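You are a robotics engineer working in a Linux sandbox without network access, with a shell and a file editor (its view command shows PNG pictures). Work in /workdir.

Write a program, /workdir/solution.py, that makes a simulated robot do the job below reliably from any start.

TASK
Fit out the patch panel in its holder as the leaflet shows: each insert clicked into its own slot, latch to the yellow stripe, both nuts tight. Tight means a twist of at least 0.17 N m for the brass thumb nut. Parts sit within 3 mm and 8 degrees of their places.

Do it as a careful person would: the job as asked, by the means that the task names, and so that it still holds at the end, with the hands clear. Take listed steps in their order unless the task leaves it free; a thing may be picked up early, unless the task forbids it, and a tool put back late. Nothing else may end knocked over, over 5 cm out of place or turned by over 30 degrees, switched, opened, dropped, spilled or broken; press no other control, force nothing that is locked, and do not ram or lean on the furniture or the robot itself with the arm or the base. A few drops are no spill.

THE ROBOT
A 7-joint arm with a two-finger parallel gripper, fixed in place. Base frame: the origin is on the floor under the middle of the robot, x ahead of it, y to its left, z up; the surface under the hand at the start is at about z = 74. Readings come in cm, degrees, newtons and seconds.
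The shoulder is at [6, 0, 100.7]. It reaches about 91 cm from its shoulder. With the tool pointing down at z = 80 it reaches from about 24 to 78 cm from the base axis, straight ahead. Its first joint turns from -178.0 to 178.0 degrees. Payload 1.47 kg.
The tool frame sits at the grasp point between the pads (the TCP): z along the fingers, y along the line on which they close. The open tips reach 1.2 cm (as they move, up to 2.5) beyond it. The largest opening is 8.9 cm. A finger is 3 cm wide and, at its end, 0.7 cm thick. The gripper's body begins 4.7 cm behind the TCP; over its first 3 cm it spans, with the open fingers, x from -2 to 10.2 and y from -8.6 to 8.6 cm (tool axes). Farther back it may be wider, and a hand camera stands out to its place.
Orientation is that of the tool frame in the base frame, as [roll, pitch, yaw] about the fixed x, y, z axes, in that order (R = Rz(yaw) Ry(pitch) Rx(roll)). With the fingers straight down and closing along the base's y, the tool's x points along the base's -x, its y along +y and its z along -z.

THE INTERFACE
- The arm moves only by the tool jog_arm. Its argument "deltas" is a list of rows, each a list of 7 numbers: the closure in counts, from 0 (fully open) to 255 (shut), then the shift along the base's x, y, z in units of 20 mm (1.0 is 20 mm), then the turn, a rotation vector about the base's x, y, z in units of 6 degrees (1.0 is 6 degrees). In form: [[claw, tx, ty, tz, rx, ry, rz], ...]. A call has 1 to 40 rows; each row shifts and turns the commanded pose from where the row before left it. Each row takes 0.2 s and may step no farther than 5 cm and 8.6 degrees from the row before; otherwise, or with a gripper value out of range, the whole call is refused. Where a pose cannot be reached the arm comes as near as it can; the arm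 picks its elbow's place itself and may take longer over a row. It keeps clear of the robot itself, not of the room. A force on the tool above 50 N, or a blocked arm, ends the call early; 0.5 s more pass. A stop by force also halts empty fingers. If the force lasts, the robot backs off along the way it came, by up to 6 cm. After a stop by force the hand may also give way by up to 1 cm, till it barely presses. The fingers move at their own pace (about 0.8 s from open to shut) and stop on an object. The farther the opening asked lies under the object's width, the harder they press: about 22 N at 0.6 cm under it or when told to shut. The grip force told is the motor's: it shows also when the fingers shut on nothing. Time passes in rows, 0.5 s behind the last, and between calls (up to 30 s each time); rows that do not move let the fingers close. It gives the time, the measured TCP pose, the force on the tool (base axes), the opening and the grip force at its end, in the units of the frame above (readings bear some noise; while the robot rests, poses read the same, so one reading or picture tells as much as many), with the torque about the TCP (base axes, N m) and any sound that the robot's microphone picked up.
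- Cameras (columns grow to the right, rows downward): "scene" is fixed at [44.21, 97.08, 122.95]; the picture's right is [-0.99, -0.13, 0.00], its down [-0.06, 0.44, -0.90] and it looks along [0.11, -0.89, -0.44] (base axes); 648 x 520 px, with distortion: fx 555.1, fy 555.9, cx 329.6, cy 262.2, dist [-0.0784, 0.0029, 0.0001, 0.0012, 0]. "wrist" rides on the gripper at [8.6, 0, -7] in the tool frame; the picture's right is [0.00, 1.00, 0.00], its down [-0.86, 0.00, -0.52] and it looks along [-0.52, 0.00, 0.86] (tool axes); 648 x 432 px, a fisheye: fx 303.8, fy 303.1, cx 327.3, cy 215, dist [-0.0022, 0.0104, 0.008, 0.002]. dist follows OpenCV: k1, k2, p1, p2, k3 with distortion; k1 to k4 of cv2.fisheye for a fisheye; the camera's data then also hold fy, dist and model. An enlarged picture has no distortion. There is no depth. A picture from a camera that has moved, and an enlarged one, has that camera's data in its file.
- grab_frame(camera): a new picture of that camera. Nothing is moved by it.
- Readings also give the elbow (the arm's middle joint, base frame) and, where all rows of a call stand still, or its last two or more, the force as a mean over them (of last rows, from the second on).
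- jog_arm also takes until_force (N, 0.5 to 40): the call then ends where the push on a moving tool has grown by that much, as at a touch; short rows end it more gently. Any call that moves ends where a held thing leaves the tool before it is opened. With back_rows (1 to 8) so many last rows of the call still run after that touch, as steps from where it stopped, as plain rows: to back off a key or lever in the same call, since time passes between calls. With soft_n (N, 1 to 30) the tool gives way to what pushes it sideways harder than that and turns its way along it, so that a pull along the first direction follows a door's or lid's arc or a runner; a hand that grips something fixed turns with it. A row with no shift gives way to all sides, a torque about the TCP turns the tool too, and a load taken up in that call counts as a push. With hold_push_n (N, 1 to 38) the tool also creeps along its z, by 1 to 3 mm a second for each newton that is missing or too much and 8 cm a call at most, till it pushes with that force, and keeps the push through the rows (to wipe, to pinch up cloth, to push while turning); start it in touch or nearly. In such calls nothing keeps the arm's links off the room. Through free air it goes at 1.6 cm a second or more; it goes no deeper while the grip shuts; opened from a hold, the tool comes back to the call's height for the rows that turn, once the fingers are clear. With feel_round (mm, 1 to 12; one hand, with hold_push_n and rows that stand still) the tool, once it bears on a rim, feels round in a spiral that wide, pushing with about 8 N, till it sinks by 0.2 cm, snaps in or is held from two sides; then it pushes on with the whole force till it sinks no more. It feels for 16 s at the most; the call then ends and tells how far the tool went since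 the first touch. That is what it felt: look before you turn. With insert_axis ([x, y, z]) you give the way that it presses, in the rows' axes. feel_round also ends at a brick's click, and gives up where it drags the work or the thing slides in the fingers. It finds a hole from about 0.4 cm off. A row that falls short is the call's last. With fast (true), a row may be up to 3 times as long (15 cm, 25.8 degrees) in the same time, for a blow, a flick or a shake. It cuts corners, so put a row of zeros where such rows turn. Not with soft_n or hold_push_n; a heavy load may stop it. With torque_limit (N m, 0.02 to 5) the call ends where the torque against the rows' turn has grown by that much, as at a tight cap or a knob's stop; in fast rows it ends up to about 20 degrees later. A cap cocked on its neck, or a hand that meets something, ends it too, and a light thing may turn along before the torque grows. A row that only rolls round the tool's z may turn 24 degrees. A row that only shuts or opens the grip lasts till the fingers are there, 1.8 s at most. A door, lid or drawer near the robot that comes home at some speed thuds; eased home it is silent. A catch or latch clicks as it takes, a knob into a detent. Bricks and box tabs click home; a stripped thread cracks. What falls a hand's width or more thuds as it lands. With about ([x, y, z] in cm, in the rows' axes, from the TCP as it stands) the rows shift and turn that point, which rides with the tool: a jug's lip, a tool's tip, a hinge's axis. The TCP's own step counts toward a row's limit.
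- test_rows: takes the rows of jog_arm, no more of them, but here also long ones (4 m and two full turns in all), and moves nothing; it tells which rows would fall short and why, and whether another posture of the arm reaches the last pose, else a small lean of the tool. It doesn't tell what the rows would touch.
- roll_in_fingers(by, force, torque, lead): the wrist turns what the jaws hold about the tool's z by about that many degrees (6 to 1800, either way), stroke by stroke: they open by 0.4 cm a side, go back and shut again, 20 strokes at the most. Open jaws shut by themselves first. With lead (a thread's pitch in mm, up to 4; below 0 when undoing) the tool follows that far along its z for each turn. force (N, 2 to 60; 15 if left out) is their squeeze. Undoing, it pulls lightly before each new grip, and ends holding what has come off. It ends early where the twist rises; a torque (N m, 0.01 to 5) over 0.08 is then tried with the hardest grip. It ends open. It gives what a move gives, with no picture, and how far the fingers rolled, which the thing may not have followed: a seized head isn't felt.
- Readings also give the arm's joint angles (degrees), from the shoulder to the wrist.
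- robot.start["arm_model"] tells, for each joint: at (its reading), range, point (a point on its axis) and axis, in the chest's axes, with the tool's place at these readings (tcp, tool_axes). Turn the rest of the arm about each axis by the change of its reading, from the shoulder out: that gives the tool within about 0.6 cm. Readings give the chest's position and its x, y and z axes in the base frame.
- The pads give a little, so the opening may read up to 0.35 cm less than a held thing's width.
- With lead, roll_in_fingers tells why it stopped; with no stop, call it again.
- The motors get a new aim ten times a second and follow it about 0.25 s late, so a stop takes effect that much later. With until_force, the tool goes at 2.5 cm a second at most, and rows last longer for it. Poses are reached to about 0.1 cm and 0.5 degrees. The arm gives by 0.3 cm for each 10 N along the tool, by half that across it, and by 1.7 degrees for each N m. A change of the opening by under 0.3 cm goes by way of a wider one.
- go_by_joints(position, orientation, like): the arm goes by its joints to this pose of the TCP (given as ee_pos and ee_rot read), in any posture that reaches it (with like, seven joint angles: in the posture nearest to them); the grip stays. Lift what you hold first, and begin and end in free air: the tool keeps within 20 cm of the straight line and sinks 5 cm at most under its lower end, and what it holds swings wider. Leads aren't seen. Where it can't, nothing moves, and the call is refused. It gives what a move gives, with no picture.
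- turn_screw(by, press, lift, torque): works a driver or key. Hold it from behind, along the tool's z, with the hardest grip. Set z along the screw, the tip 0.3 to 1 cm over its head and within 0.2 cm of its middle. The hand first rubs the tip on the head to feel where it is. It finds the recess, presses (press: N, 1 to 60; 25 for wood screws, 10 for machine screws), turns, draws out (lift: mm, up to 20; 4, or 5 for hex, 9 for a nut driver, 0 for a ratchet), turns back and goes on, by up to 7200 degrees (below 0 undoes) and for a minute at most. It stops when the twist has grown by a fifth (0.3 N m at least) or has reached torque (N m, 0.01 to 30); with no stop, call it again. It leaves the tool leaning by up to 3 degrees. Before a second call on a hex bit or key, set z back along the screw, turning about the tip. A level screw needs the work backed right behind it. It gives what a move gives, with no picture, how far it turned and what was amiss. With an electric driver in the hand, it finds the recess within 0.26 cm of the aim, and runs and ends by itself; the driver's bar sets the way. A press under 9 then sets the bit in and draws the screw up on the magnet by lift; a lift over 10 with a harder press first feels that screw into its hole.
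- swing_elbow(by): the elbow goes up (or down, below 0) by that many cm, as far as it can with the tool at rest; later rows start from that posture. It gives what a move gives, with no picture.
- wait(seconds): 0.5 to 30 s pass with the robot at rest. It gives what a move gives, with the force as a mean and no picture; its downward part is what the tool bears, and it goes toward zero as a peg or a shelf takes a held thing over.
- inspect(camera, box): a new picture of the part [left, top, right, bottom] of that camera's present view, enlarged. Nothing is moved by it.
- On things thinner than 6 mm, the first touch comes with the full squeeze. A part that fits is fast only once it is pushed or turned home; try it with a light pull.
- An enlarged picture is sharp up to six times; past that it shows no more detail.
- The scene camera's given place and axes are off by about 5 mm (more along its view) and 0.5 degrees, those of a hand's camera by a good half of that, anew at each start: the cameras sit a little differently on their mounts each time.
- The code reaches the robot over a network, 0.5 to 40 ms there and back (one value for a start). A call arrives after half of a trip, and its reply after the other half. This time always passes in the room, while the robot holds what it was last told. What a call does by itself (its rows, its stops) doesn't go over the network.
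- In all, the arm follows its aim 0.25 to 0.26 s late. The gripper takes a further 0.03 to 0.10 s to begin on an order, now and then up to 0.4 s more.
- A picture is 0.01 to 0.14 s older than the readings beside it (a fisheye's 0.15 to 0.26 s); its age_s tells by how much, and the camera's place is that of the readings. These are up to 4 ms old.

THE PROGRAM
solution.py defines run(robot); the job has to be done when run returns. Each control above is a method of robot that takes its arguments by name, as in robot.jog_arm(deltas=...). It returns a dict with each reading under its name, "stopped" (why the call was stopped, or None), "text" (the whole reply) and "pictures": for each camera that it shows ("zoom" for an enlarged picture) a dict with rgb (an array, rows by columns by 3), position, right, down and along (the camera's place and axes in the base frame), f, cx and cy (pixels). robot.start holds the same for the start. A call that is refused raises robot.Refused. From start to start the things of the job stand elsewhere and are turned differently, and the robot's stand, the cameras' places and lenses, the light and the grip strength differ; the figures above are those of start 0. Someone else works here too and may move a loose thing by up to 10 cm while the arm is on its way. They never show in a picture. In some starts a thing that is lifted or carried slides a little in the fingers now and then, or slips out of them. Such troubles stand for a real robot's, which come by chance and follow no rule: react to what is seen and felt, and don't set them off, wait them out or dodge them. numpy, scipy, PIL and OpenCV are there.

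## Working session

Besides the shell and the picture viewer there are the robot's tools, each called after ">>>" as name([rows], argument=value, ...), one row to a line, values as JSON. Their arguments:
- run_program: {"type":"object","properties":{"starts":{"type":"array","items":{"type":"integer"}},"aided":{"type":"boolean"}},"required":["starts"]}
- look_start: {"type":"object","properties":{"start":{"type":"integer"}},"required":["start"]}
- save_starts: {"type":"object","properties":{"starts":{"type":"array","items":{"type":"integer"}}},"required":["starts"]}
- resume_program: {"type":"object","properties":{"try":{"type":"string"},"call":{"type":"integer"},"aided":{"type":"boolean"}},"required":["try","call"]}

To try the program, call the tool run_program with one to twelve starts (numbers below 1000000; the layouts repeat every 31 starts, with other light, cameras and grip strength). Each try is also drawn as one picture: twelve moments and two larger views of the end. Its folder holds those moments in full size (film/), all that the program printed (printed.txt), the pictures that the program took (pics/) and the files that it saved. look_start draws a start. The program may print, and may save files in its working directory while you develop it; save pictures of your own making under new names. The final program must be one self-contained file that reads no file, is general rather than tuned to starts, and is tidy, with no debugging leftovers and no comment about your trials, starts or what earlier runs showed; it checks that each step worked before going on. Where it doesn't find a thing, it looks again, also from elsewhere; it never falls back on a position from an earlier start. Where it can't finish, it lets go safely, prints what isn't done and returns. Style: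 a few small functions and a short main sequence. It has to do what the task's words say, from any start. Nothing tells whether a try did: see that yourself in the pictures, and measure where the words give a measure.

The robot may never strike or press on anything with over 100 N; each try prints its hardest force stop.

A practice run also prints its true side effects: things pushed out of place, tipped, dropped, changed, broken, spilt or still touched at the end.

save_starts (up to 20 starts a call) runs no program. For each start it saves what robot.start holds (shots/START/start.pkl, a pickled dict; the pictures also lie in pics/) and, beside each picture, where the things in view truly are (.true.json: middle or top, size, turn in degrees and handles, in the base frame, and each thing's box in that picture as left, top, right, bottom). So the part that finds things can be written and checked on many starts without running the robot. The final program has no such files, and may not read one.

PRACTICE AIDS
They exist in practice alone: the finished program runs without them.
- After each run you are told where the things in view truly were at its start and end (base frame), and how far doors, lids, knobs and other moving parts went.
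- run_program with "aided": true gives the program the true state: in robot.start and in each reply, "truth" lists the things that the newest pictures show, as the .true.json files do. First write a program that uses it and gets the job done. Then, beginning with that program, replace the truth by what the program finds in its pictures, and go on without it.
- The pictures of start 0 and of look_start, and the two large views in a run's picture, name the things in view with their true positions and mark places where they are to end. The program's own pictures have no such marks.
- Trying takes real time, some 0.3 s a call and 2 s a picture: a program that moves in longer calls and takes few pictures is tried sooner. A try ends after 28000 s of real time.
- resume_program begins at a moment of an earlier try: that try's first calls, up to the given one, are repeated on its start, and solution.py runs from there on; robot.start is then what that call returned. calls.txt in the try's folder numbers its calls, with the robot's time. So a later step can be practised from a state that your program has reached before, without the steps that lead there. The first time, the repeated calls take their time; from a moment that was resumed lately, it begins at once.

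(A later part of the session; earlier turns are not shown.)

```bash
cd /workdir && cat src/d_panel.py src/e_arm.py && cat dev.py sheet.py tmp/t1.py
```

```text
# ---------------------------------------------------------------- the panel

def spot_panel(view, around):
    """The pose that best fits a dark plate with a yellow stripe, and how well it fits."""
    step = 0.2
    grid = np.arange(-50, 50, step)
    flat, shown = view.flatten(pose(around), grid, grid)
    flat = flat / np.median(flat[shown], axis=0) * shown[..., None] + ~shown[..., None]
    images = [np.float32(np.clip(yellowness(flat), 0, 0.4)),
              np.float32(np.clip(flat[..., 2], 0.3, 1.0))]
    x, y = np.meshgrid(*[np.arange(-75, 76) * step] * 2)
    best = (-1.0, None)
    for yaw in np.arange(-180, 180, 2.0):
        u, v, _ = np.moveaxis(place(pose(yaw=-yaw), np.stack([x, y, 0 * x], axis=-1)), -1, 0)
        near = (abs(u) < 14) & (abs(v) < 4.5)
        stripe = (abs(u) < STRIPE_END) & (abs(v - 1.7) < 0.3)
        plate = (abs(u) < 12.7) & (abs(v) < 2.2)
        score = 1.0
        for image, mark in zip(images, (stripe, ~plate)):
            mark = np.float32((mark - mark[near].mean()) * near)
            score = score * np.maximum(cv2.filter2D(image, -1, mark / mark[mark > 0].sum()), 0)
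        row, column = np.unravel_index(score.argmax(), score.shape)
        if score.max() > best[0]:
            best = (score.max(), pose(np.add(around, (grid[column], grid[row], 0)), yaw))
    return best[1], best[0]


def blob_middle(values, xs, ys):
    """Centroid and area of the bright blob nearest to a patch's middle, if it stands free."""
    low, high = np.percentile(values, 25), np.percentile(values, 99.5)
    labels, count = ndimage.label(values > (low + high) / 2)
    if high < 1.5 * low + 10 or not count:
        return None
    x, y = np.meshgrid(xs, ys)
    distance = np.hypot(x - xs.mean(), y - ys.mean())
    blob = labels == labels.flat[np.where(labels, distance, 99).argmin()]
    if blob[[0, -1]].any() or blob[:, [0, -1]].any():
        return None
    return x[blob].mean(), y[blob].mean(), blob.sum() * (xs[1] - xs[0]) * (ys[1] - ys[0])


def digit_marks(view, panel, reach):
    marks = []
    offsets = np.arange(-0.5 - reach, 0.5 + reach, 0.015)
    for slot, (dx, y, area) in zip(SLOT_X, DIGITS):
        flat, shown = view.flatten(panel, slot + dx + offsets, y + offsets)
        found = blob_middle(flat.min(axis=-1) * shown, slot + dx + offsets, y + offsets)
        if found and shown.mean() > 0.95 and 0.7 < found[2] / area < 1.5:
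            marks += [((slot + dx, y), found[:2], axis) for axis in (0, 1)]
    return marks


def stripe_marks(view, panel, reach):
    marks = []
    middle, width = (STRIPE_NEAR + STRIPE_FAR) / 2, STRIPE_FAR - STRIPE_NEAR
    ys = middle + np.arange(-0.35 - reach, 0.35 + reach, 0.01)
    for x in np.arange(-9.0, 9.1, 1.5):
        flat, shown = view.flatten(panel, x + np.linspace(-0.3, 0.3, 9), ys)
        profile = yellowness(flat).mean(axis=1)
        yellow = ys[profile > (profile.min() + profile.max()) / 2]
        if shown.all() and np.ptp(profile) > 20 and abs(np.ptp(yellow) - width) < 0.07:
            marks.append(((x, middle), (x, yellow.mean()), 1))
    return marks


def panel_marks(view, panel, reach):
    """The print as seen: (point on the panel, pixel, the panel's axis that it tells)."""
    marks = digit_marks(view, panel, reach) + stripe_marks(view, panel, reach)
    return [((*point, 0), view.project(place(panel, (*seen, 0))), axis)
            for point, seen, axis in marks]


def mark_errors(view, panel, marks):
    if not marks:
        return np.zeros(0)
    points, pixels, axes = map(np.array, zip(*marks))
    errors = place(inverse(panel), view.ground(pixels, panel[2, 3])) - points
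    return errors[np.arange(len(axes)), axes]


def calibrate(views, panel):
    """The camera's mount error and the panel's pose that make all views agree."""
    def apply(x):
        for view in views:
            view.camera = view.stated @ nudge(x)
        return panel @ pose(x[6:9], x[9])

    def errors(x):
        moved = apply(x)
        found = [mark_errors(view, moved, m) / 0.015 for view, m in zip(views, marks)]
        return np.concatenate(found + [x[:6] / 0.5, x[8:9] / 0.5])

    x = np.zeros(10)
    for reach in (0.7, 0.3, 0.1):
        moved = apply(x)
        marks = [panel_marks(view, moved, reach) for view in views]
        x = least_squares(errors, x, loss="soft_l1").x
    good = sum(len(m) >= 12 for m in marks)
    if good < 4 or np.median(abs(errors(x))) > 1.5:
        raise Trouble("the views of the panel do not agree")
    return nudge(x), apply(x)


def follow_panel(view, panel):
    """The panel's pose in this view; it has a little play in its holder."""
    def errors(x):
        return np.r_[mark_errors(view, panel @ pose((*x[:2], 0), x[2]), marks) / 0.015, x / 0.1]

    marks = panel_marks(view, panel, 0.15)
    x = least_squares(errors, np.zeros(3), loss="soft_l1").x
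    return panel @ pose((*x[:2], 0), x[2])


# ---------------------------------------------------------------- the arm

def hand_down(at, yaw):
    return pose(at, yaw, roll=180)


def lean_and_yaw(T):
    """Splits the tool's orientation into a lean (rotation vector) and a yaw."""
    axis = np.cross([0, 0, -1], T[:3, 2])
    lean = unit(axis) * np.degrees(np.arctan2(np.linalg.norm(axis), -T[2, 2]))
    return lean, heading((nudge([0, 0, 0, *-lean]) @ T)[:3, 0])


def wrist_of(T):
    """For this tool pose: the arm's stretch, and about where the last joint stands."""
    wrist = place(T, (0, 0, -TOOL_LENGTH))
    inward = place(inverse(T), SHOULDER) * (1, 1, 0)
    stretch = np.linalg.norm(wrist + T[:3, :3] @ unit(inward) * WRIST_OFFSET - SHOULDER)
    return stretch, wrapped(180 - heading(inward))


def in_reach(T):
    stretch, twist = wrist_of(T)
    return 22 < stretch < ARM_LENGTH and abs(twist) < 160


def claw_for(opening):
    return float(np.clip(np.interp(opening, (0, 0.75, 5.4, 8.85), (255, 230, 100, 0)), 0, 255))


class Arm:
    """Moves the tool to absolute poses and keeps the latest readings."""

    def __init__(self, robot):
        self.robot = robot
        self.claw = 0
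        self.heard = ""
        self.mount = np.eye(4)
        self.read(robot.start)
        self.aim = self.tool
        self.lens = View(robot.start["pictures"]["wrist"])
        self.to_camera = inverse(self.tool) @ self.lens.stated

    def read(self, reply):
        self.reply = reply
        roll, pitch, yaw = reply["ee_rot"]
        self.tool = pose(reply["ee_pos"], yaw, pitch, roll)
        self.width = reply["width"]
        self.force = np.array(reply.get("mean force", reply["ft_force"]))
        self.twist = reply["joint angles"][6]
        self.heard += str(reply.get("heard", ""))

    def follow(self, path, rest=0, **options):
        """Sends the tool through these poses; tells why it stopped short, if it did."""
        rows = []
        for T in list(path) + [path[-1] if len(path) else self.aim] * rest:
            turn = turn_of(T @ inverse(self.aim))
            rows.append([self.claw, *(T[:3, 3] - self.aim[:3, 3]) / 2, *turn / 6])
            self.aim = T
        for first in range(0, len(rows), 40):
            self.read(self.robot.jog_arm(deltas=np.array(rows[first:first + 40]).tolist(),
                                         **options))
            if self.reply["stopped"]:
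                self.aim = self.tool
                return self.reply["stopped"]
        return None

    def line(self, start, goal, twist, step):
        """Poses along a straight line that turn the last joint within its range."""
        (lean0, yaw0), (lean1, yaw1) = lean_and_yaw(start), lean_and_yaw(goal)
        swing = wrapped(heading(goal[:3, 3] - SHOULDER) - heading(start[:3, 3] - SHOULDER))
        about = twist - wrist_of(goal)[1] + swing
        turn = about + wrapped(yaw1 - yaw0 - about)
        shift = goal[:3, 3] - start[:3, 3]
        angle = np.linalg.norm(lean1 - lean0) + abs(turn)
        count = int(max(np.linalg.norm(shift) / step, angle / 8.3)) + 1
        return [pose(start[:3, 3] + s * shift) @ nudge([0, 0, 0, *(lean0 + s * (lean1 - lean0))])
                @ hand_down((0, 0, 0), yaw0 + s * turn) for s in np.arange(1, count + 1) / count]

    def move(self, *goals, step=4.0, rest=0):
        """Goes through the goals in free air."""
        path, start, twist = [], self.aim, self.twist
        for goal in goals:
            path += self.line(start, goal, twist, step)
            start, twist = goal, wrist_of(goal)[1]
        stopped = self.follow(path, rest)
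        if stopped or np.linalg.norm(self.tool[:3, 3] - start[:3, 3]) > 1.0:
            self.aim = self.tool
            raise Trouble(f"the arm did not arrive ({stopped or 'out of reach'})")

    def grip(self, opening):
        self.claw = claw_for(opening)
        self.follow([], rest=1)

    def raise_elbow(self, goal):
        """Goes to a pose in free air, ending with the elbow up."""
        like = [heading(goal[:3, 3] - SHOULDER), 0, 0, 105, 0, 75, wrist_of(goal)[1]]
        angles = Rotation.from_matrix(goal[:3, :3]).as_euler("xyz", degrees=True)
        self.read(self.robot.go_by_joints(position=goal[:3, 3].tolist(),
                                          orientation=angles.tolist(), like=like))
        self.aim = goal

    def overview(self):
        return View(self.robot.grab_frame(camera="wrist")["pictures"]["wrist"], self.mount)

    def zoom(self, point, span):
        """An enlarged picture that spans so many cm around the point."""
        camera = self.tool @ self.to_camera @ self.mount
        half = self.lens.data["f"] * np.arctan(span / 2 / np.linalg.norm(point - camera[:3, 3]))
        size = np.array(self.lens.rgb.shape[1::-1])
        half = int(np.clip(half, 54, size.min() / 2))
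        corner = np.clip(self.lens.project(point, camera) - half, 0, size - 2 * half).astype(int)
        reply = self.robot.inspect(camera="wrist", box=[*corner.tolist(),
                                                        *(corner + 2 * half).tolist()])
        return View(reply["pictures"]["zoom"], self.mount)


import numpy as np, cv2, json, glob, pickle
from scipy.spatial.transform import Rotation as Rot
def load(f):
    d=json.load(open(f[:-4]+'.json'))
    for k in('position','right','down','along'): d[k]=np.array(d[k],float)
    d['rgb']=cv2.imread(f)[:,:,::-1].copy(); d['file']=f
    return d
def campose(c,fix):
    R=np.array([c['right'],c['down'],c['along']]).T
    u,_,vt=np.linalg.svd(R);R=u@vt
    return R@Rot.from_rotvec(fix[3:]).as_matrix(), c['position']+R@fix[:3]
def proj(c,fix,P):
    R,t=campose(c,fix); q=(np.atleast_2d(P)-t)@R
    return q[:,:2]/q[:,2:]*c['f']+[c['cx'],c['cy']]
def back(c,fix,px,z):
    R,t=campose(c,fix); px=np.atleast_2d(px).astype(float)
    d=np.c_[(px-[c['cx'],c['cy']])/c['f'],np.ones(len(px))]@R.T
    return t+d*((z-t[2])/d[:,2])[:,None]
def ortho(c,fix,centre,yaw,w,h,res,z):
    xs=(np.arange(int(w/res))+.5)*res-w/2; ys=h/2-(np.arange(int(h/res))+.5)*res
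    X,Y=np.meshgrid(xs,ys); a=np.radians(yaw)
    P=np.stack([centre[0]+X*np.cos(a)-Y*np.sin(a),centre[1]+X*np.sin(a)+Y*np.cos(a),X*0+z],-1)
    m=proj(c,fix,P.reshape(-1,3)).reshape(*X.shape,2).astype(np.float32)
    return cv2.remap(c['rgb'],m[...,0],m[...,1],cv2.INTER_LINEAR)
def rect(c,fix,o,u,v,w,h,res):
    xs=(np.arange(int(w/res))+.5)*res-w/2; ys=h/2-(np.arange(int(h/res))+.5)*res
    X,Y=np.meshgrid(xs,ys)
    P=np.array(o)+X[...,None]*np.array(u)+Y[...,None]*np.array(v)
    m=proj(c,fix,P.reshape(-1,3)).reshape(*X.shape,2).astype(np.float32)
    return cv2.remap(c['rgb'],m[...,0],m[...,1],cv2.INTER_LINEAR)
def grid(im,w,h,res,step=0.5,gain=1.6,y0=0):
    im=np.ascontiguousarray(np.clip(im.astype(float)*gain,0,255).astype(np.uint8))
    for x in np.arange(-int(w/2/step)*step,w/2,step):
        u=int(round((x+w/2)/res-.5)); cv2.line(im,(u,0),(u,12),(255,0,0),1); cv2.putText(im,'%g'%x,(u+2,24),0,0.4,(255,0,0))
        for y in np.arange(-int(h/2/step)*step,h/2,step):
            v=int(round((h/2-y)/res-.5)); cv2.drawMarker(im,(u,v),(0,255,255),cv2.MARKER_CROSS,5)
    for y in np.arange(-int(h/2/step)*step,h/2,step):
        v=int(round((h/2-y)/res-.5)); cv2.putText(im,'%g'%(y+y0),(2,v),0,0.4,(255,0,0))
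    return im
import sys,cv2,numpy as np,os
def sheet(files,out,n=3,size=None):
    L=[]
    for f in files:
        a=cv2.imread(f)
        if size: a=cv2.resize(a,(size,int(size*a.shape[0]/a.shape[1])),interpolation=cv2.INTER_AREA)
        a=np.ascontiguousarray(a); cv2.putText(a,os.path.basename(f)[:-4],(5,18),0,0.6,(255,0,255),2); L.append(a)
    H=max(a.shape[0] for a in L);W=max(a.shape[1] for a in L)
    L=[np.pad(a,((0,H-a.shape[0]),(0,W-a.shape[1]),(0,0))) for a in L]
    while len(L)%n: L.append(L[0]*0)
    cv2.imwrite(out,np.vstack([np.hstack(L[i:i+n]) for i in range(0,len(L),n)]))
if __name__=='__main__':
    sheet(sys.argv[4:],sys.argv[1],int(sys.argv[2]),int(sys.argv[3]))
import sys,time; sys.path.insert(0,'.')
exec(''.join(open(f'src/{n}.py').read() for n in('a_geom','b_view','d_panel','e_arm')))
import pickle,json
for s in list(range(34))+[62,93]:
    d=pickle.load(open(f'shots/{s}/start.pkl','rb'))
    T=[t for c in('scene','wrist') for t in json.load(open(f'shots/{s}/pics/000_{c}.true.json'))['things'] if t['name']=='patch panel']
    sc=d['pictures']['scene']; g=sc['position']+sc['along']*(76.2-sc['position'][2])/sc['along'][2]
    v=View(d['pictures']['wrist']); t=time.time()
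    P,q=spot_panel(v,g)
    print(s,np.round(g[:2]),np.round(P[:2,3],1),round(heading(P[:3,0])),round(q,3),T[0]['centre'][:2] if T else '',round(time.time()-t,1))
```

View /workdir/start0/pics/000_scene.png

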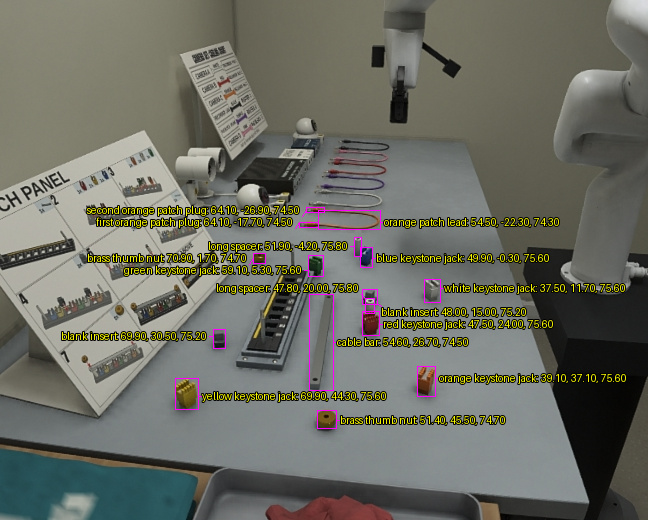

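View /workdir/start0/pics/000_wrist.png

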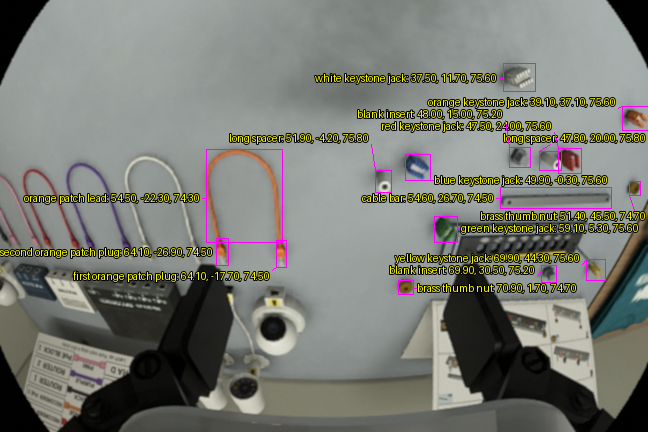

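```bash
cd /workdir && head -c 5000 tmp/survey.txt; echo; cat shots/1/pics/000_wrist.true.json | head -c 2500; cat lib0.py | head -120; ls runs runs/*/pics | head -150
```

```text
0 [45.15, -10.34, 102.04] [180.0, 0.0, -179.9] [ 44.21  97.08 122.95] [-100.5, -47.0, 62.7, 119.8, 40.6, 87.3, 130.0]
    blank insert [48.0, 15.0, 75.2] [1.7, 2.3, 2.5] 69.0 0 {'foot_top_z': [74.0, 76.5]}
    blank insert [69.9, 30.5, 75.2] [1.7, 2.3, 2.5] -165.0 0 {'foot_top_z': [74.0, 76.5]}
    blue keystone jack [49.9, -0.3, 75.6] [1.7, 2.3, 3.3] 156.0 0 {'foot_top_z': [74.0, 77.3]}
    brass thumb nut [51.4, 45.5, 74.7] [2.4, 2.4, 1.4] -92.0 0 {'foot_top_z': [74.0, 75.4]}
    brass thumb nut [70.9, 1.7, 74.7] [2.4, 2.4, 1.4] 163.0 0 {'foot_top_z': [74.0, 75.4]}
    cable bar [54.6, 26.7, 74.5] [24.6, 1.4, 1.0] -87.0 0 {'foot_top_z': [74.0, 75.0]}
    green keystone jack [59.1, 5.3, 75.6] [1.7, 2.3, 3.3] -117.0 0 {'foot_top_z': [74.0, 77.3]}
    long spacer [47.8, 20.0, 75.8] [1.4, 1.4, 3.6] -70.0 0 {'foot_top_z': [74.0, 77.6]}
    long spacer [51.9, -4.2, 75.8] [1.4, 1.4, 3.6] 163.0 0 {'foot_top_z': [74.0, 77.6]}
    orange keystone jack [39.1, 37.1, 75.6] [1.7, 2.3, 3.3] 160.0 0 {'foot_top_z': [74.0, 77.3]}
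    red keystone jack [47.5, 24.0, 75.6] [1.7, 2.3, 3.3] -62.0 0 {'foot_top_z': [74.0, 77.3]}
    white keystone jack [37.5, 11.7, 75.6] [1.7, 2.3, 3.3] -146.0 0 {'foot_top_z': [74.0, 77.3]}
    yellow keystone jack [69.9, 44.3, 75.6] [1.7, 2.3, 3.3] 150.0 0 {'foot_top_z': [74.0, 77.3]}
1 [45.53, 6.66, 108.86] [-180.0, 0.0, 180.0] [ 15.07  82.57 114.32] [87.1, -35.7, -56.2, 110.7, -29.0, 90.9, -143.9]
    blank insert [64.5, 24.7, 75.2] [1.7, 2.3, 2.5] -94.0 0 {'foot_top_z': [74.0, 76.5]}
    blank insert [80.0, 14.5, 75.2] [1.7, 2.3, 2.5] -41.0 0 {'foot_top_z': [74.0, 76.5]}
    blue keystone jack [80.4, 22.1, 75.6] [1.7, 2.3, 3.3] 165.0 0 {'foot_top_z': [74.0, 77.3]}
    brass thumb nut [66.5, 32.5, 74.7] [2.4, 2.4, 1.4] -169.0 0 {'foot_top_z': [74.0, 75.4]}
    brass thumb nut [82.0, -6.3, 74.7] [2.4, 2.4, 1.4] 70.0 0 {'foot_top_z': [74.0, 75.4]}
    cable bar [53.7, 15.7, 74.5] [24.6, 1.4, 1.0] 9.0 0 {'foot_top_z': [74.0, 75.0]}
    green keystone jack [65.0, 3.5, 75.6] [1.7, 2.3, 3.3] 117.0 0 {'foot_top_z': [74.0, 77.3]}
    long spacer [57.1, 37.0, 75.8] [1.4, 1.4, 3.6] -138.0 0 {'foot_top_z': [74.0, 77.6]}
    long spacer [64.0, -7.2, 75.8] [1.4, 1.4, 3.6] -107.0 0 {'foot_top_z': [74.0, 77.6]}
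    orange keystone jack [62.7, 9.1, 75.6] [1.7, 2.3, 3.3] 30.0 0 {'foot_top_z': [74.0, 77.3]}
    patch panel [72.5, 11.0, 78.6] [25.4, 4.4, 6.8] -90.0 0 {'foot_top_z': [75.2, 82.0]}
    red keystone jack [76.9, 37.1, 75.6] [1.7, 2.3, 3.3] 110.0 0 {'foot_top_z': [74.0, 77.3]}
    white keystone jack [80.5, 8.4, 75.6] [1.7, 2.3, 3.3] 161.0 0 {'foot_top_z': [74.0, 77.3]}
    yellow keystone jack [50.5, 6.3, 75.6] [1.7, 2.3, 3.3] -64.0 0 {'foot_top_z': [74.0, 77.3]}
2 [39.21, 14.44, 107.11] [180.0, 0.0, 180.0] [ 27.91 -63.07 113.04] [72.4, -30.4, -37.3, 121.4, -17.9, 83.9, -139.0]
    blank insert [76.5, 3.3, 75.2] [1.7, 2.3, 2.5] 155.0 0 {'foot_top_z': [74.0, 76.5]}
    blank insert [80.3, 36.6, 75.2] [1.7, 2.3, 2.5] -138.0 0 {'foot_top_z': [74.0, 76.5]}
    blue keystone jack [55.9, -9.7, 75.6] [1.7, 2.3, 3.3] 94.0 0 {'foot_top_z': [74.0, 77.3]}
    brass thumb nut [59.5, 38.7, 74.7] [2.4, 2.4, 1.4] 63.0 0 {'foot_top_z': [74.0, 75.4]}
    brass thumb nut [69.5, -13.0, 74.7] [2.4, 2.4, 1.4] -93.0 0 {'foot_top_z': [74.0, 75.4]}
    cable bar [59.6, 10.1, 74.5] [24.6, 1.4, 1.0] 100.0 0 {'foot_top_z': [74.0, 75.0]}
    green keystone jack [61.8, -18.5, 75.6] [1.7, 2.3, 3.3] -88.0 0 {'foot_top_z': [74.0, 77.3]}
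    long spacer [67.5, -17.7, 75.8] [1.4, 1.4, 3.6] -35.0 0 {'foot_top_z': [74.0, 77.6]}
    long spacer [73.8, 15.4, 75.8] [1.4, 1.4, 3.6] 20.0 0 {'foot_top_z': [74.0, 77.6]}
    orange keystone jack [59.5, -4.9, 75.6] [1.7, 2.3, 3.3] -11.0 0 {'foot_top_z': [74.0, 77.3]}
    patch panel [67.5, 11.0, 78.6] [25.4, 4.4, 6.8] -90.0 0 {'foot_top_z': [75.2, 82.0]}
    red keystone jack [59.1, -14.2, 75.6] [1.7, 2.3, 3.3] -110.0 0 {'foot_top_z': [74.0, 77.3]}
    white keystone jack [70.7, -8.5, 75.6] [1.7, 2.3, 3.3] -124.0 0 {'foot_top_z': [74.0, 77.3]}
    yellow keystone jack [53.4, 35.6, 75.6] [1.7, 2.3, 3.3] -81.0 0 {'foot_top_z': [74.0, 77.3]}
3 [47.34, -0.38, 102.07] [-179.9, 0.0, 180.0] [-19.19  51.52 114.8 ] [83.4, -41.5, -64.0, 118.7, -36.9, 84.0, -149.1]
    blank insert [73.6, 11.6, 75.2] [1.7, 2.3, 2.5] 113.0 0 {'foot_top_z': [74.0, 76.5]}
    blank insert [78.2, -19.9, 75.2] [1.7, 2.3, 2.5] -24.0 0 {'foot_top_z': [74.0, 76.5]}
    blue keystone jack [48.1, 5.5, 75.6] [1.7, 2.3, 3.3] 148.0 0 {'foot_top_z': [74.0, 77.3]}
    brass thumb nut [53.6, 30.7, 74.7] [2.4, 2.4, 1.4] -42.0 0 {'foot_top_z': [74.0, 75.4]}
    brass thumb nut [62.3, -17.3, 74.7] [2.4, 2.4, 1.4] -150.0 0 {'foot_top_z': [74.0, 75.4]}
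    cable bar [60.8, 16.8, 74.5] [24.6, 1.4, 1.0] -88.0 0 {'foot_top_z': [74.0, 75.0]}
    green keystone jack [41.9, 2.6, 75.6] [1.7, 2.3, 3.3] -81.0 0 {'foot_top_z': [74.0, 77.3]}
    long spacer [63.0, -10.1, 75.8] [1.4, 1.4, 3.6] -79.0 0 {'foot_top_z': [74.0, 77.6]}
    long spacer [74.0, 2
{"time_s": 0.0, "things": [{"name": "cable bar", "centre": [53.7, 15.7, 74.5], "size": [24.6, 1.4, 1.0], "yaw": 9.0, "tilt": 0, "foot_top_z": [74.0, 75.0], "box": [375, 83, 399, 238]}, {"name": "long spacer", "centre": [57.1, 37.0, 75.8], "size": [1.4, 1.4, 3.6], "yaw": -138.0, "tilt": 0, "foot_top_z": [74.0, 77.6], "box": [502, 186, 519, 203]}, {"name": "long spacer", "centre": [64.0, -7.2, 75.8], "size": [1.4, 1.4, 3.6], "yaw": -107.0, "tilt": 0, "foot_top_z": [74.0, 77.6], "box": [236, 222, 249, 241]}, {"name": "blue keystone jack", "centre": [80.4, 22.1, 75.6], "size": [1.7, 2.3, 3.3], "yaw": 165.0, "tilt": 0, "foot_top_z": [74.0, 77.3], "box": [401, 290, 416, 310]}, {"name": "yellow keystone jack", "centre": [50.5, 6.3, 75.6], "size": [1.7, 2.3, 3.3], "yaw": -64.0, "tilt": 0, "foot_top_z": [74.0, 77.3], "box": [315, 138, 334, 160]}, {"name": "blank insert", "centre": [80.0, 14.5, 75.2], "size": [1.7, 2.3, 2.5], "yaw": -41.0, "tilt": 0, "foot_top_z": [74.0, 76.5], "box": [361, 290, 376, 305]}, {"name": "red keystone jack", "centre": [76.9, 37.1, 75.6], "size": [1.7, 2.3, 3.3], "yaw": 110.0, "tilt": 0, "foot_top_z": [74.0, 77.3]}, {"name": "green keystone jack", "centre": [65.0, 3.5, 75.6], "size": [1.7, 2.3, 3.3], "yaw": 117.0, "tilt": 0, "foot_top_z": [74.0, 77.3], "box": [300, 226, 316, 249]}, {"name": "white keystone jack", "centre": [80.5, 8.4, 75.6], "size": [1.7, 2.3, 3.3], "yaw": 161.0, "tilt": 0, "foot_top_z": [74.0, 77.3], "box": [331, 293, 345, 312]}, {"name": "blank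 insert", "centre": [64.5, 24.7, 75.2], "size": [1.7, 2.3, 2.5], "yaw": -94.0, "tilt": 0, "foot_top_z": [74.0, 76.5], "box": [429, 223, 443, 238]}, {"name": "orange keystone jack", "centre": [62.7, 9.1, 75.6], "size": [1.7, 2.3, 3.3], "yaw": 30.0, "tilt": 0, "foot_top_z": [74.0, 77.3], "box": [335, 214, 352, 235]}, {"name": "brass thumb nut", "centre": [66.5, 32.5, 74.7], "size": [2.4, 2.4, 1.4], "yaw": -169.0, "tilt": 0, "foot_top_z": [74.0, 75.4], "box": [467, 231, 480, 245]}, {"name": "brass thumb nut", "centre": [82.0, -6.3, 74.7], "size": [2.4, 2.4, 1.4], "yaw": 70.0, "tilt": 0, "foot_top_z": [74.0, 75.4], "box": [257, 298, 270, 309]}, {"name": "patch panel", "centre": [72.5, 11.0, 78.6], "size": [25.4, 4.4, 6.8], "yaw": -90.0, "tilt": 0, "foot_top_z": [75.2, 82.0], "box": [279, 259, 427, 297]}]}import numpy as np, cv2, pickle
from scipy.spatial.transform import Rotation as Rot
def down(yaw):
    return Rot.from_euler('xyz',[180,0,yaw],degrees=True).as_matrix()
class Arm:
    def __init__(s,robot):
        s.robot=robot; s.r=robot.start; s.claw=0
    @property
    def p(s): return np.array(s.r['ee_pos'],float)
    @property
    def R(s): return Rot.from_euler('xyz',s.r['ee_rot'],degrees=True).as_matrix()
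    def move(s,p=None,R=None,step=4.0,claw=None,**kw):
        if claw is not None: s.claw=claw
        d=np.zeros(3) if p is None else np.array(p,float)-s.p
        w=np.zeros(3) if R is None else np.degrees(Rot.from_matrix(R@s.R.T).as_rotvec())
        n=int(max(1,np.ceil(np.linalg.norm(d)/step),np.ceil(np.linalg.norm(w)/8)))
        rows=[[s.claw,*(d/n/2),*(w/n/6)] for _ in range(n)]
        s.r=s.robot.jog_arm(deltas=[[float(x) for x in r] for r in rows],**kw)
        return s.r
    def show(s,tag=''):
        print(tag,s.r['text'].replace('\n',' | '))
CAMP=np.array([8.6,0,-7.0])
def project(cam,P):
    Rc=np.array([cam['right'],cam['down'],cam['along']])
    q=(np.atleast_2d(P)-cam['position'])@Rc.T
    if cam.get('model')=='fisheye':
        K=np.array([[cam['f'],0,cam['cx']],[0,cam['fy'],cam['cy']],[0,0,1]])
        return cv2.fisheye.projectPoints(q.reshape(-1,1,3),np.zeros(3),np.zeros(3),K,np.array(cam['dist']))[0].reshape(-1,2)
    return q[:,:2]/q[:,2:]*cam['f']+[cam['cx'],cam['cy']]
def wcam(a):
    c=dict(a.robot.start['pictures']['wrist']); R=a.R
    if not hasattr(a,'cm'):
        s=a.robot.start; R0=Rot.from_euler('xyz',s['ee_rot'],degrees=True).as_matrix()
        a.cm=[R0.T@(c['position']-np.array(s['ee_pos']))]+[R0.T@c[k] for k in('right','down','along')]
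    c['position']=a.p+R@a.cm[0]
    for k,v in zip(('right','down','along'),a.cm[1:]): c[k]=R@v
    return c
def zoom(a,P,half=54):
    px=project(wcam(a),P)[0]
    x=int(np.clip(px[0]-half,0,648-2*half)); y=int(np.clip(px[1]-half,0,432-2*half))
    return a.robot.inspect(camera='wrist',box=[x,y,x+2*half,y+2*half])
SKIP=('stopped', 'text', 'time_s', 'ee_pos', 'ee_rot', 'ft_force', 'ft_torque', 'width', 'gripper_force', 'joint angles', 'elbow', "joints allow a turn about the tool's z of", 'chest position', 'chest axes', 'truth', 'pictures')
def helpers(robot):
    a=Arm(robot)
    def s(t): 
        r=a.r; print(t,r['time_s'],r['ee_pos'],r['ee_rot'],'w',r['width'],r['gripper_force'],'F',r['ft_force'],r['ft_torque'],'J7',r['joint angles'][6],r['stopped'],{k:v for k,v in r.items() if k not in SKIP})
    def jog(rows,t,**k):
        a.r=robot.jog_arm(deltas=[[a.claw,r[0]/2,r[1]/2,r[2]/2,0,0,0] for r in rows],**k); s(t)
    def fine(p,R,tol=0.05):
        for i in range(8):
            a.move(p,R)
            if i and np.linalg.norm((a.p-p)[:2])<tol: break
        s('fine%d'%i)
    def snap(tag,P=None,half=54):
        z=zoom(a,a.p+a.R@[0,0,2.5] if P is None else np.array(P,float),half); cv2.imwrite(tag+'.png',z['pictures']['zoom']['rgb'][:,:,::-1])
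    return a,s,jog,fine,snap
runs:
002_start1
004_start1
005_start1
006_start1
007_start1
008_start1
009_start1
010_start1
011_start1

runs/002_start1/pics:
000_scene.json
000_scene.png
000_wrist.json
000_wrist.png

runs/004_start1/pics:
000_scene.json
000_scene.png
000_wrist.json
000_wrist.png
001_zoom.json
001_zoom.png
003_wrist.json
003_wrist.png
005_wrist.json
005_wrist.png
006_zoom.json
006_zoom.png
007_zoom.json
007_zoom.png
008_zoom.json
008_zoom.png
009_zoom.json
009_zoom.png
010_zoom.json
010_zoom.png

runs/005_start1/pics:
000_scene.json
000_scene.png
000_wrist.json
000_wrist.png
006_wrist.json
006_wrist.png
007_zoom.json
007_zoom.png
008_zoom.json
008_zoom.png
009_zoom.json
009_zoom.png
010_zoom.json
010_zoom.png
011_zoom.json
011_zoom.png
012_zoom.json
012_zoom.png
013_zoom.json
013_zoom.png
014_zoom.json
014_zoom.png
015_zoom.json
015_zoom.png

runs/006_start1/pics:
000_scene.json
000_scene.png
000_wrist.json
000_wrist.png
004_zoom.json
004_zoom.png
008_zoom.json
008_zoom.png
011_zoom.json
011_zoom.png
015_zoom.json
015_zoom.png
018_zoom.json
018_zoom.png
022_zoom.json
022_zoom.png
028_zoom.json
028_zoom.png
032_zoom.json
032_zoom.png
035_zoom.json
035_zoom.png
040_zoom.json
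040_zoom.png
043_zoom.json
043_zoom.png
047_zoom.json
047_zoom.png
048_wrist.json
048_wrist.png

runs/007_start1/pics:
000_scene.json
000_scene.png
000_wrist.json
000_wrist.png
048_wrist.json
048_wrist.png
050_wrist.json
050_wrist.png
053_wrist.json
053_wrist.png
060_zoom.json
060_zoom.png
064_zoom.json
064_zoom.png
067_zoom.json
067_zoom.png
071_zoom.json
071_zoom.png
074_zoom.json
074_zoom.png
079_zoom.json
079_zoom.png
083_zoom.json
083_zoom.png
086_zoom.json
086_zoom.png
090_zoom.json
090_zoom.png
093_zoom.json
093_zoom.png
097_zoom.json
097_zoom.png
100_zoom.json
100_zoom.png

runs/008_start1/pics:
000_scene.json
000_scene.png
000_wrist.json
000_wrist.png
045_zoom.json
045_zoom.png
048_zoom.json
048_zoom.png
051_zoom.json
051_zoom.png
056_zoom.json
056_zoom.png
074_zoom.json
074_zoom.png
077_zoom.json
077_zoom.png
```

```bash
cd /workdir && python sheet.py tmp/s1.png 4 400 runs/006_start1/pics/0{04,08,11,15,28,32,35,40}_zoom.png && ls runs/009_start1/pics runs/009_start1 && python sheet.py tmp/s2.png 4 400 runs/008_start1/pics/*_zoom.png runs/009_start1/pics/*_zoom.png
```

```text
runs/009_start1:
calls.txt
film
film.png
n0.png
n1.png
n2.png
n3.png
n4.png
n5.png
n6.png
pics
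printed.txt
s00.png
s01.png
s02.png
s10.png
s11.png
s12.png
solution.py
t0.png
t1.png

runs/009_start1/pics:
000_scene.json
000_scene.png
000_wrist.json
000_wrist.png
004_zoom.json
004_zoom.png
018_zoom.json
018_zoom.png
022_zoom.json
022_zoom.png
028_zoom.json
028_zoom.png
040_zoom.json
040_zoom.png
044_zoom.json
044_zoom.png
050_wrist.json
050_wrist.png
068_zoom.json
068_zoom.png
069_wrist.json
069_wrist.png
073_zoom.json
073_zoom.png
079_zoom.json
079_zoom.png
090_zoom.json
090_zoom.png
094_zoom.json
094_zoom.png
097_zoom.json
097_zoom.png
100_zoom.json
100_zoom.png
103_zoom.json
103_zoom.png
106_zoom.json
106_zoom.png
```

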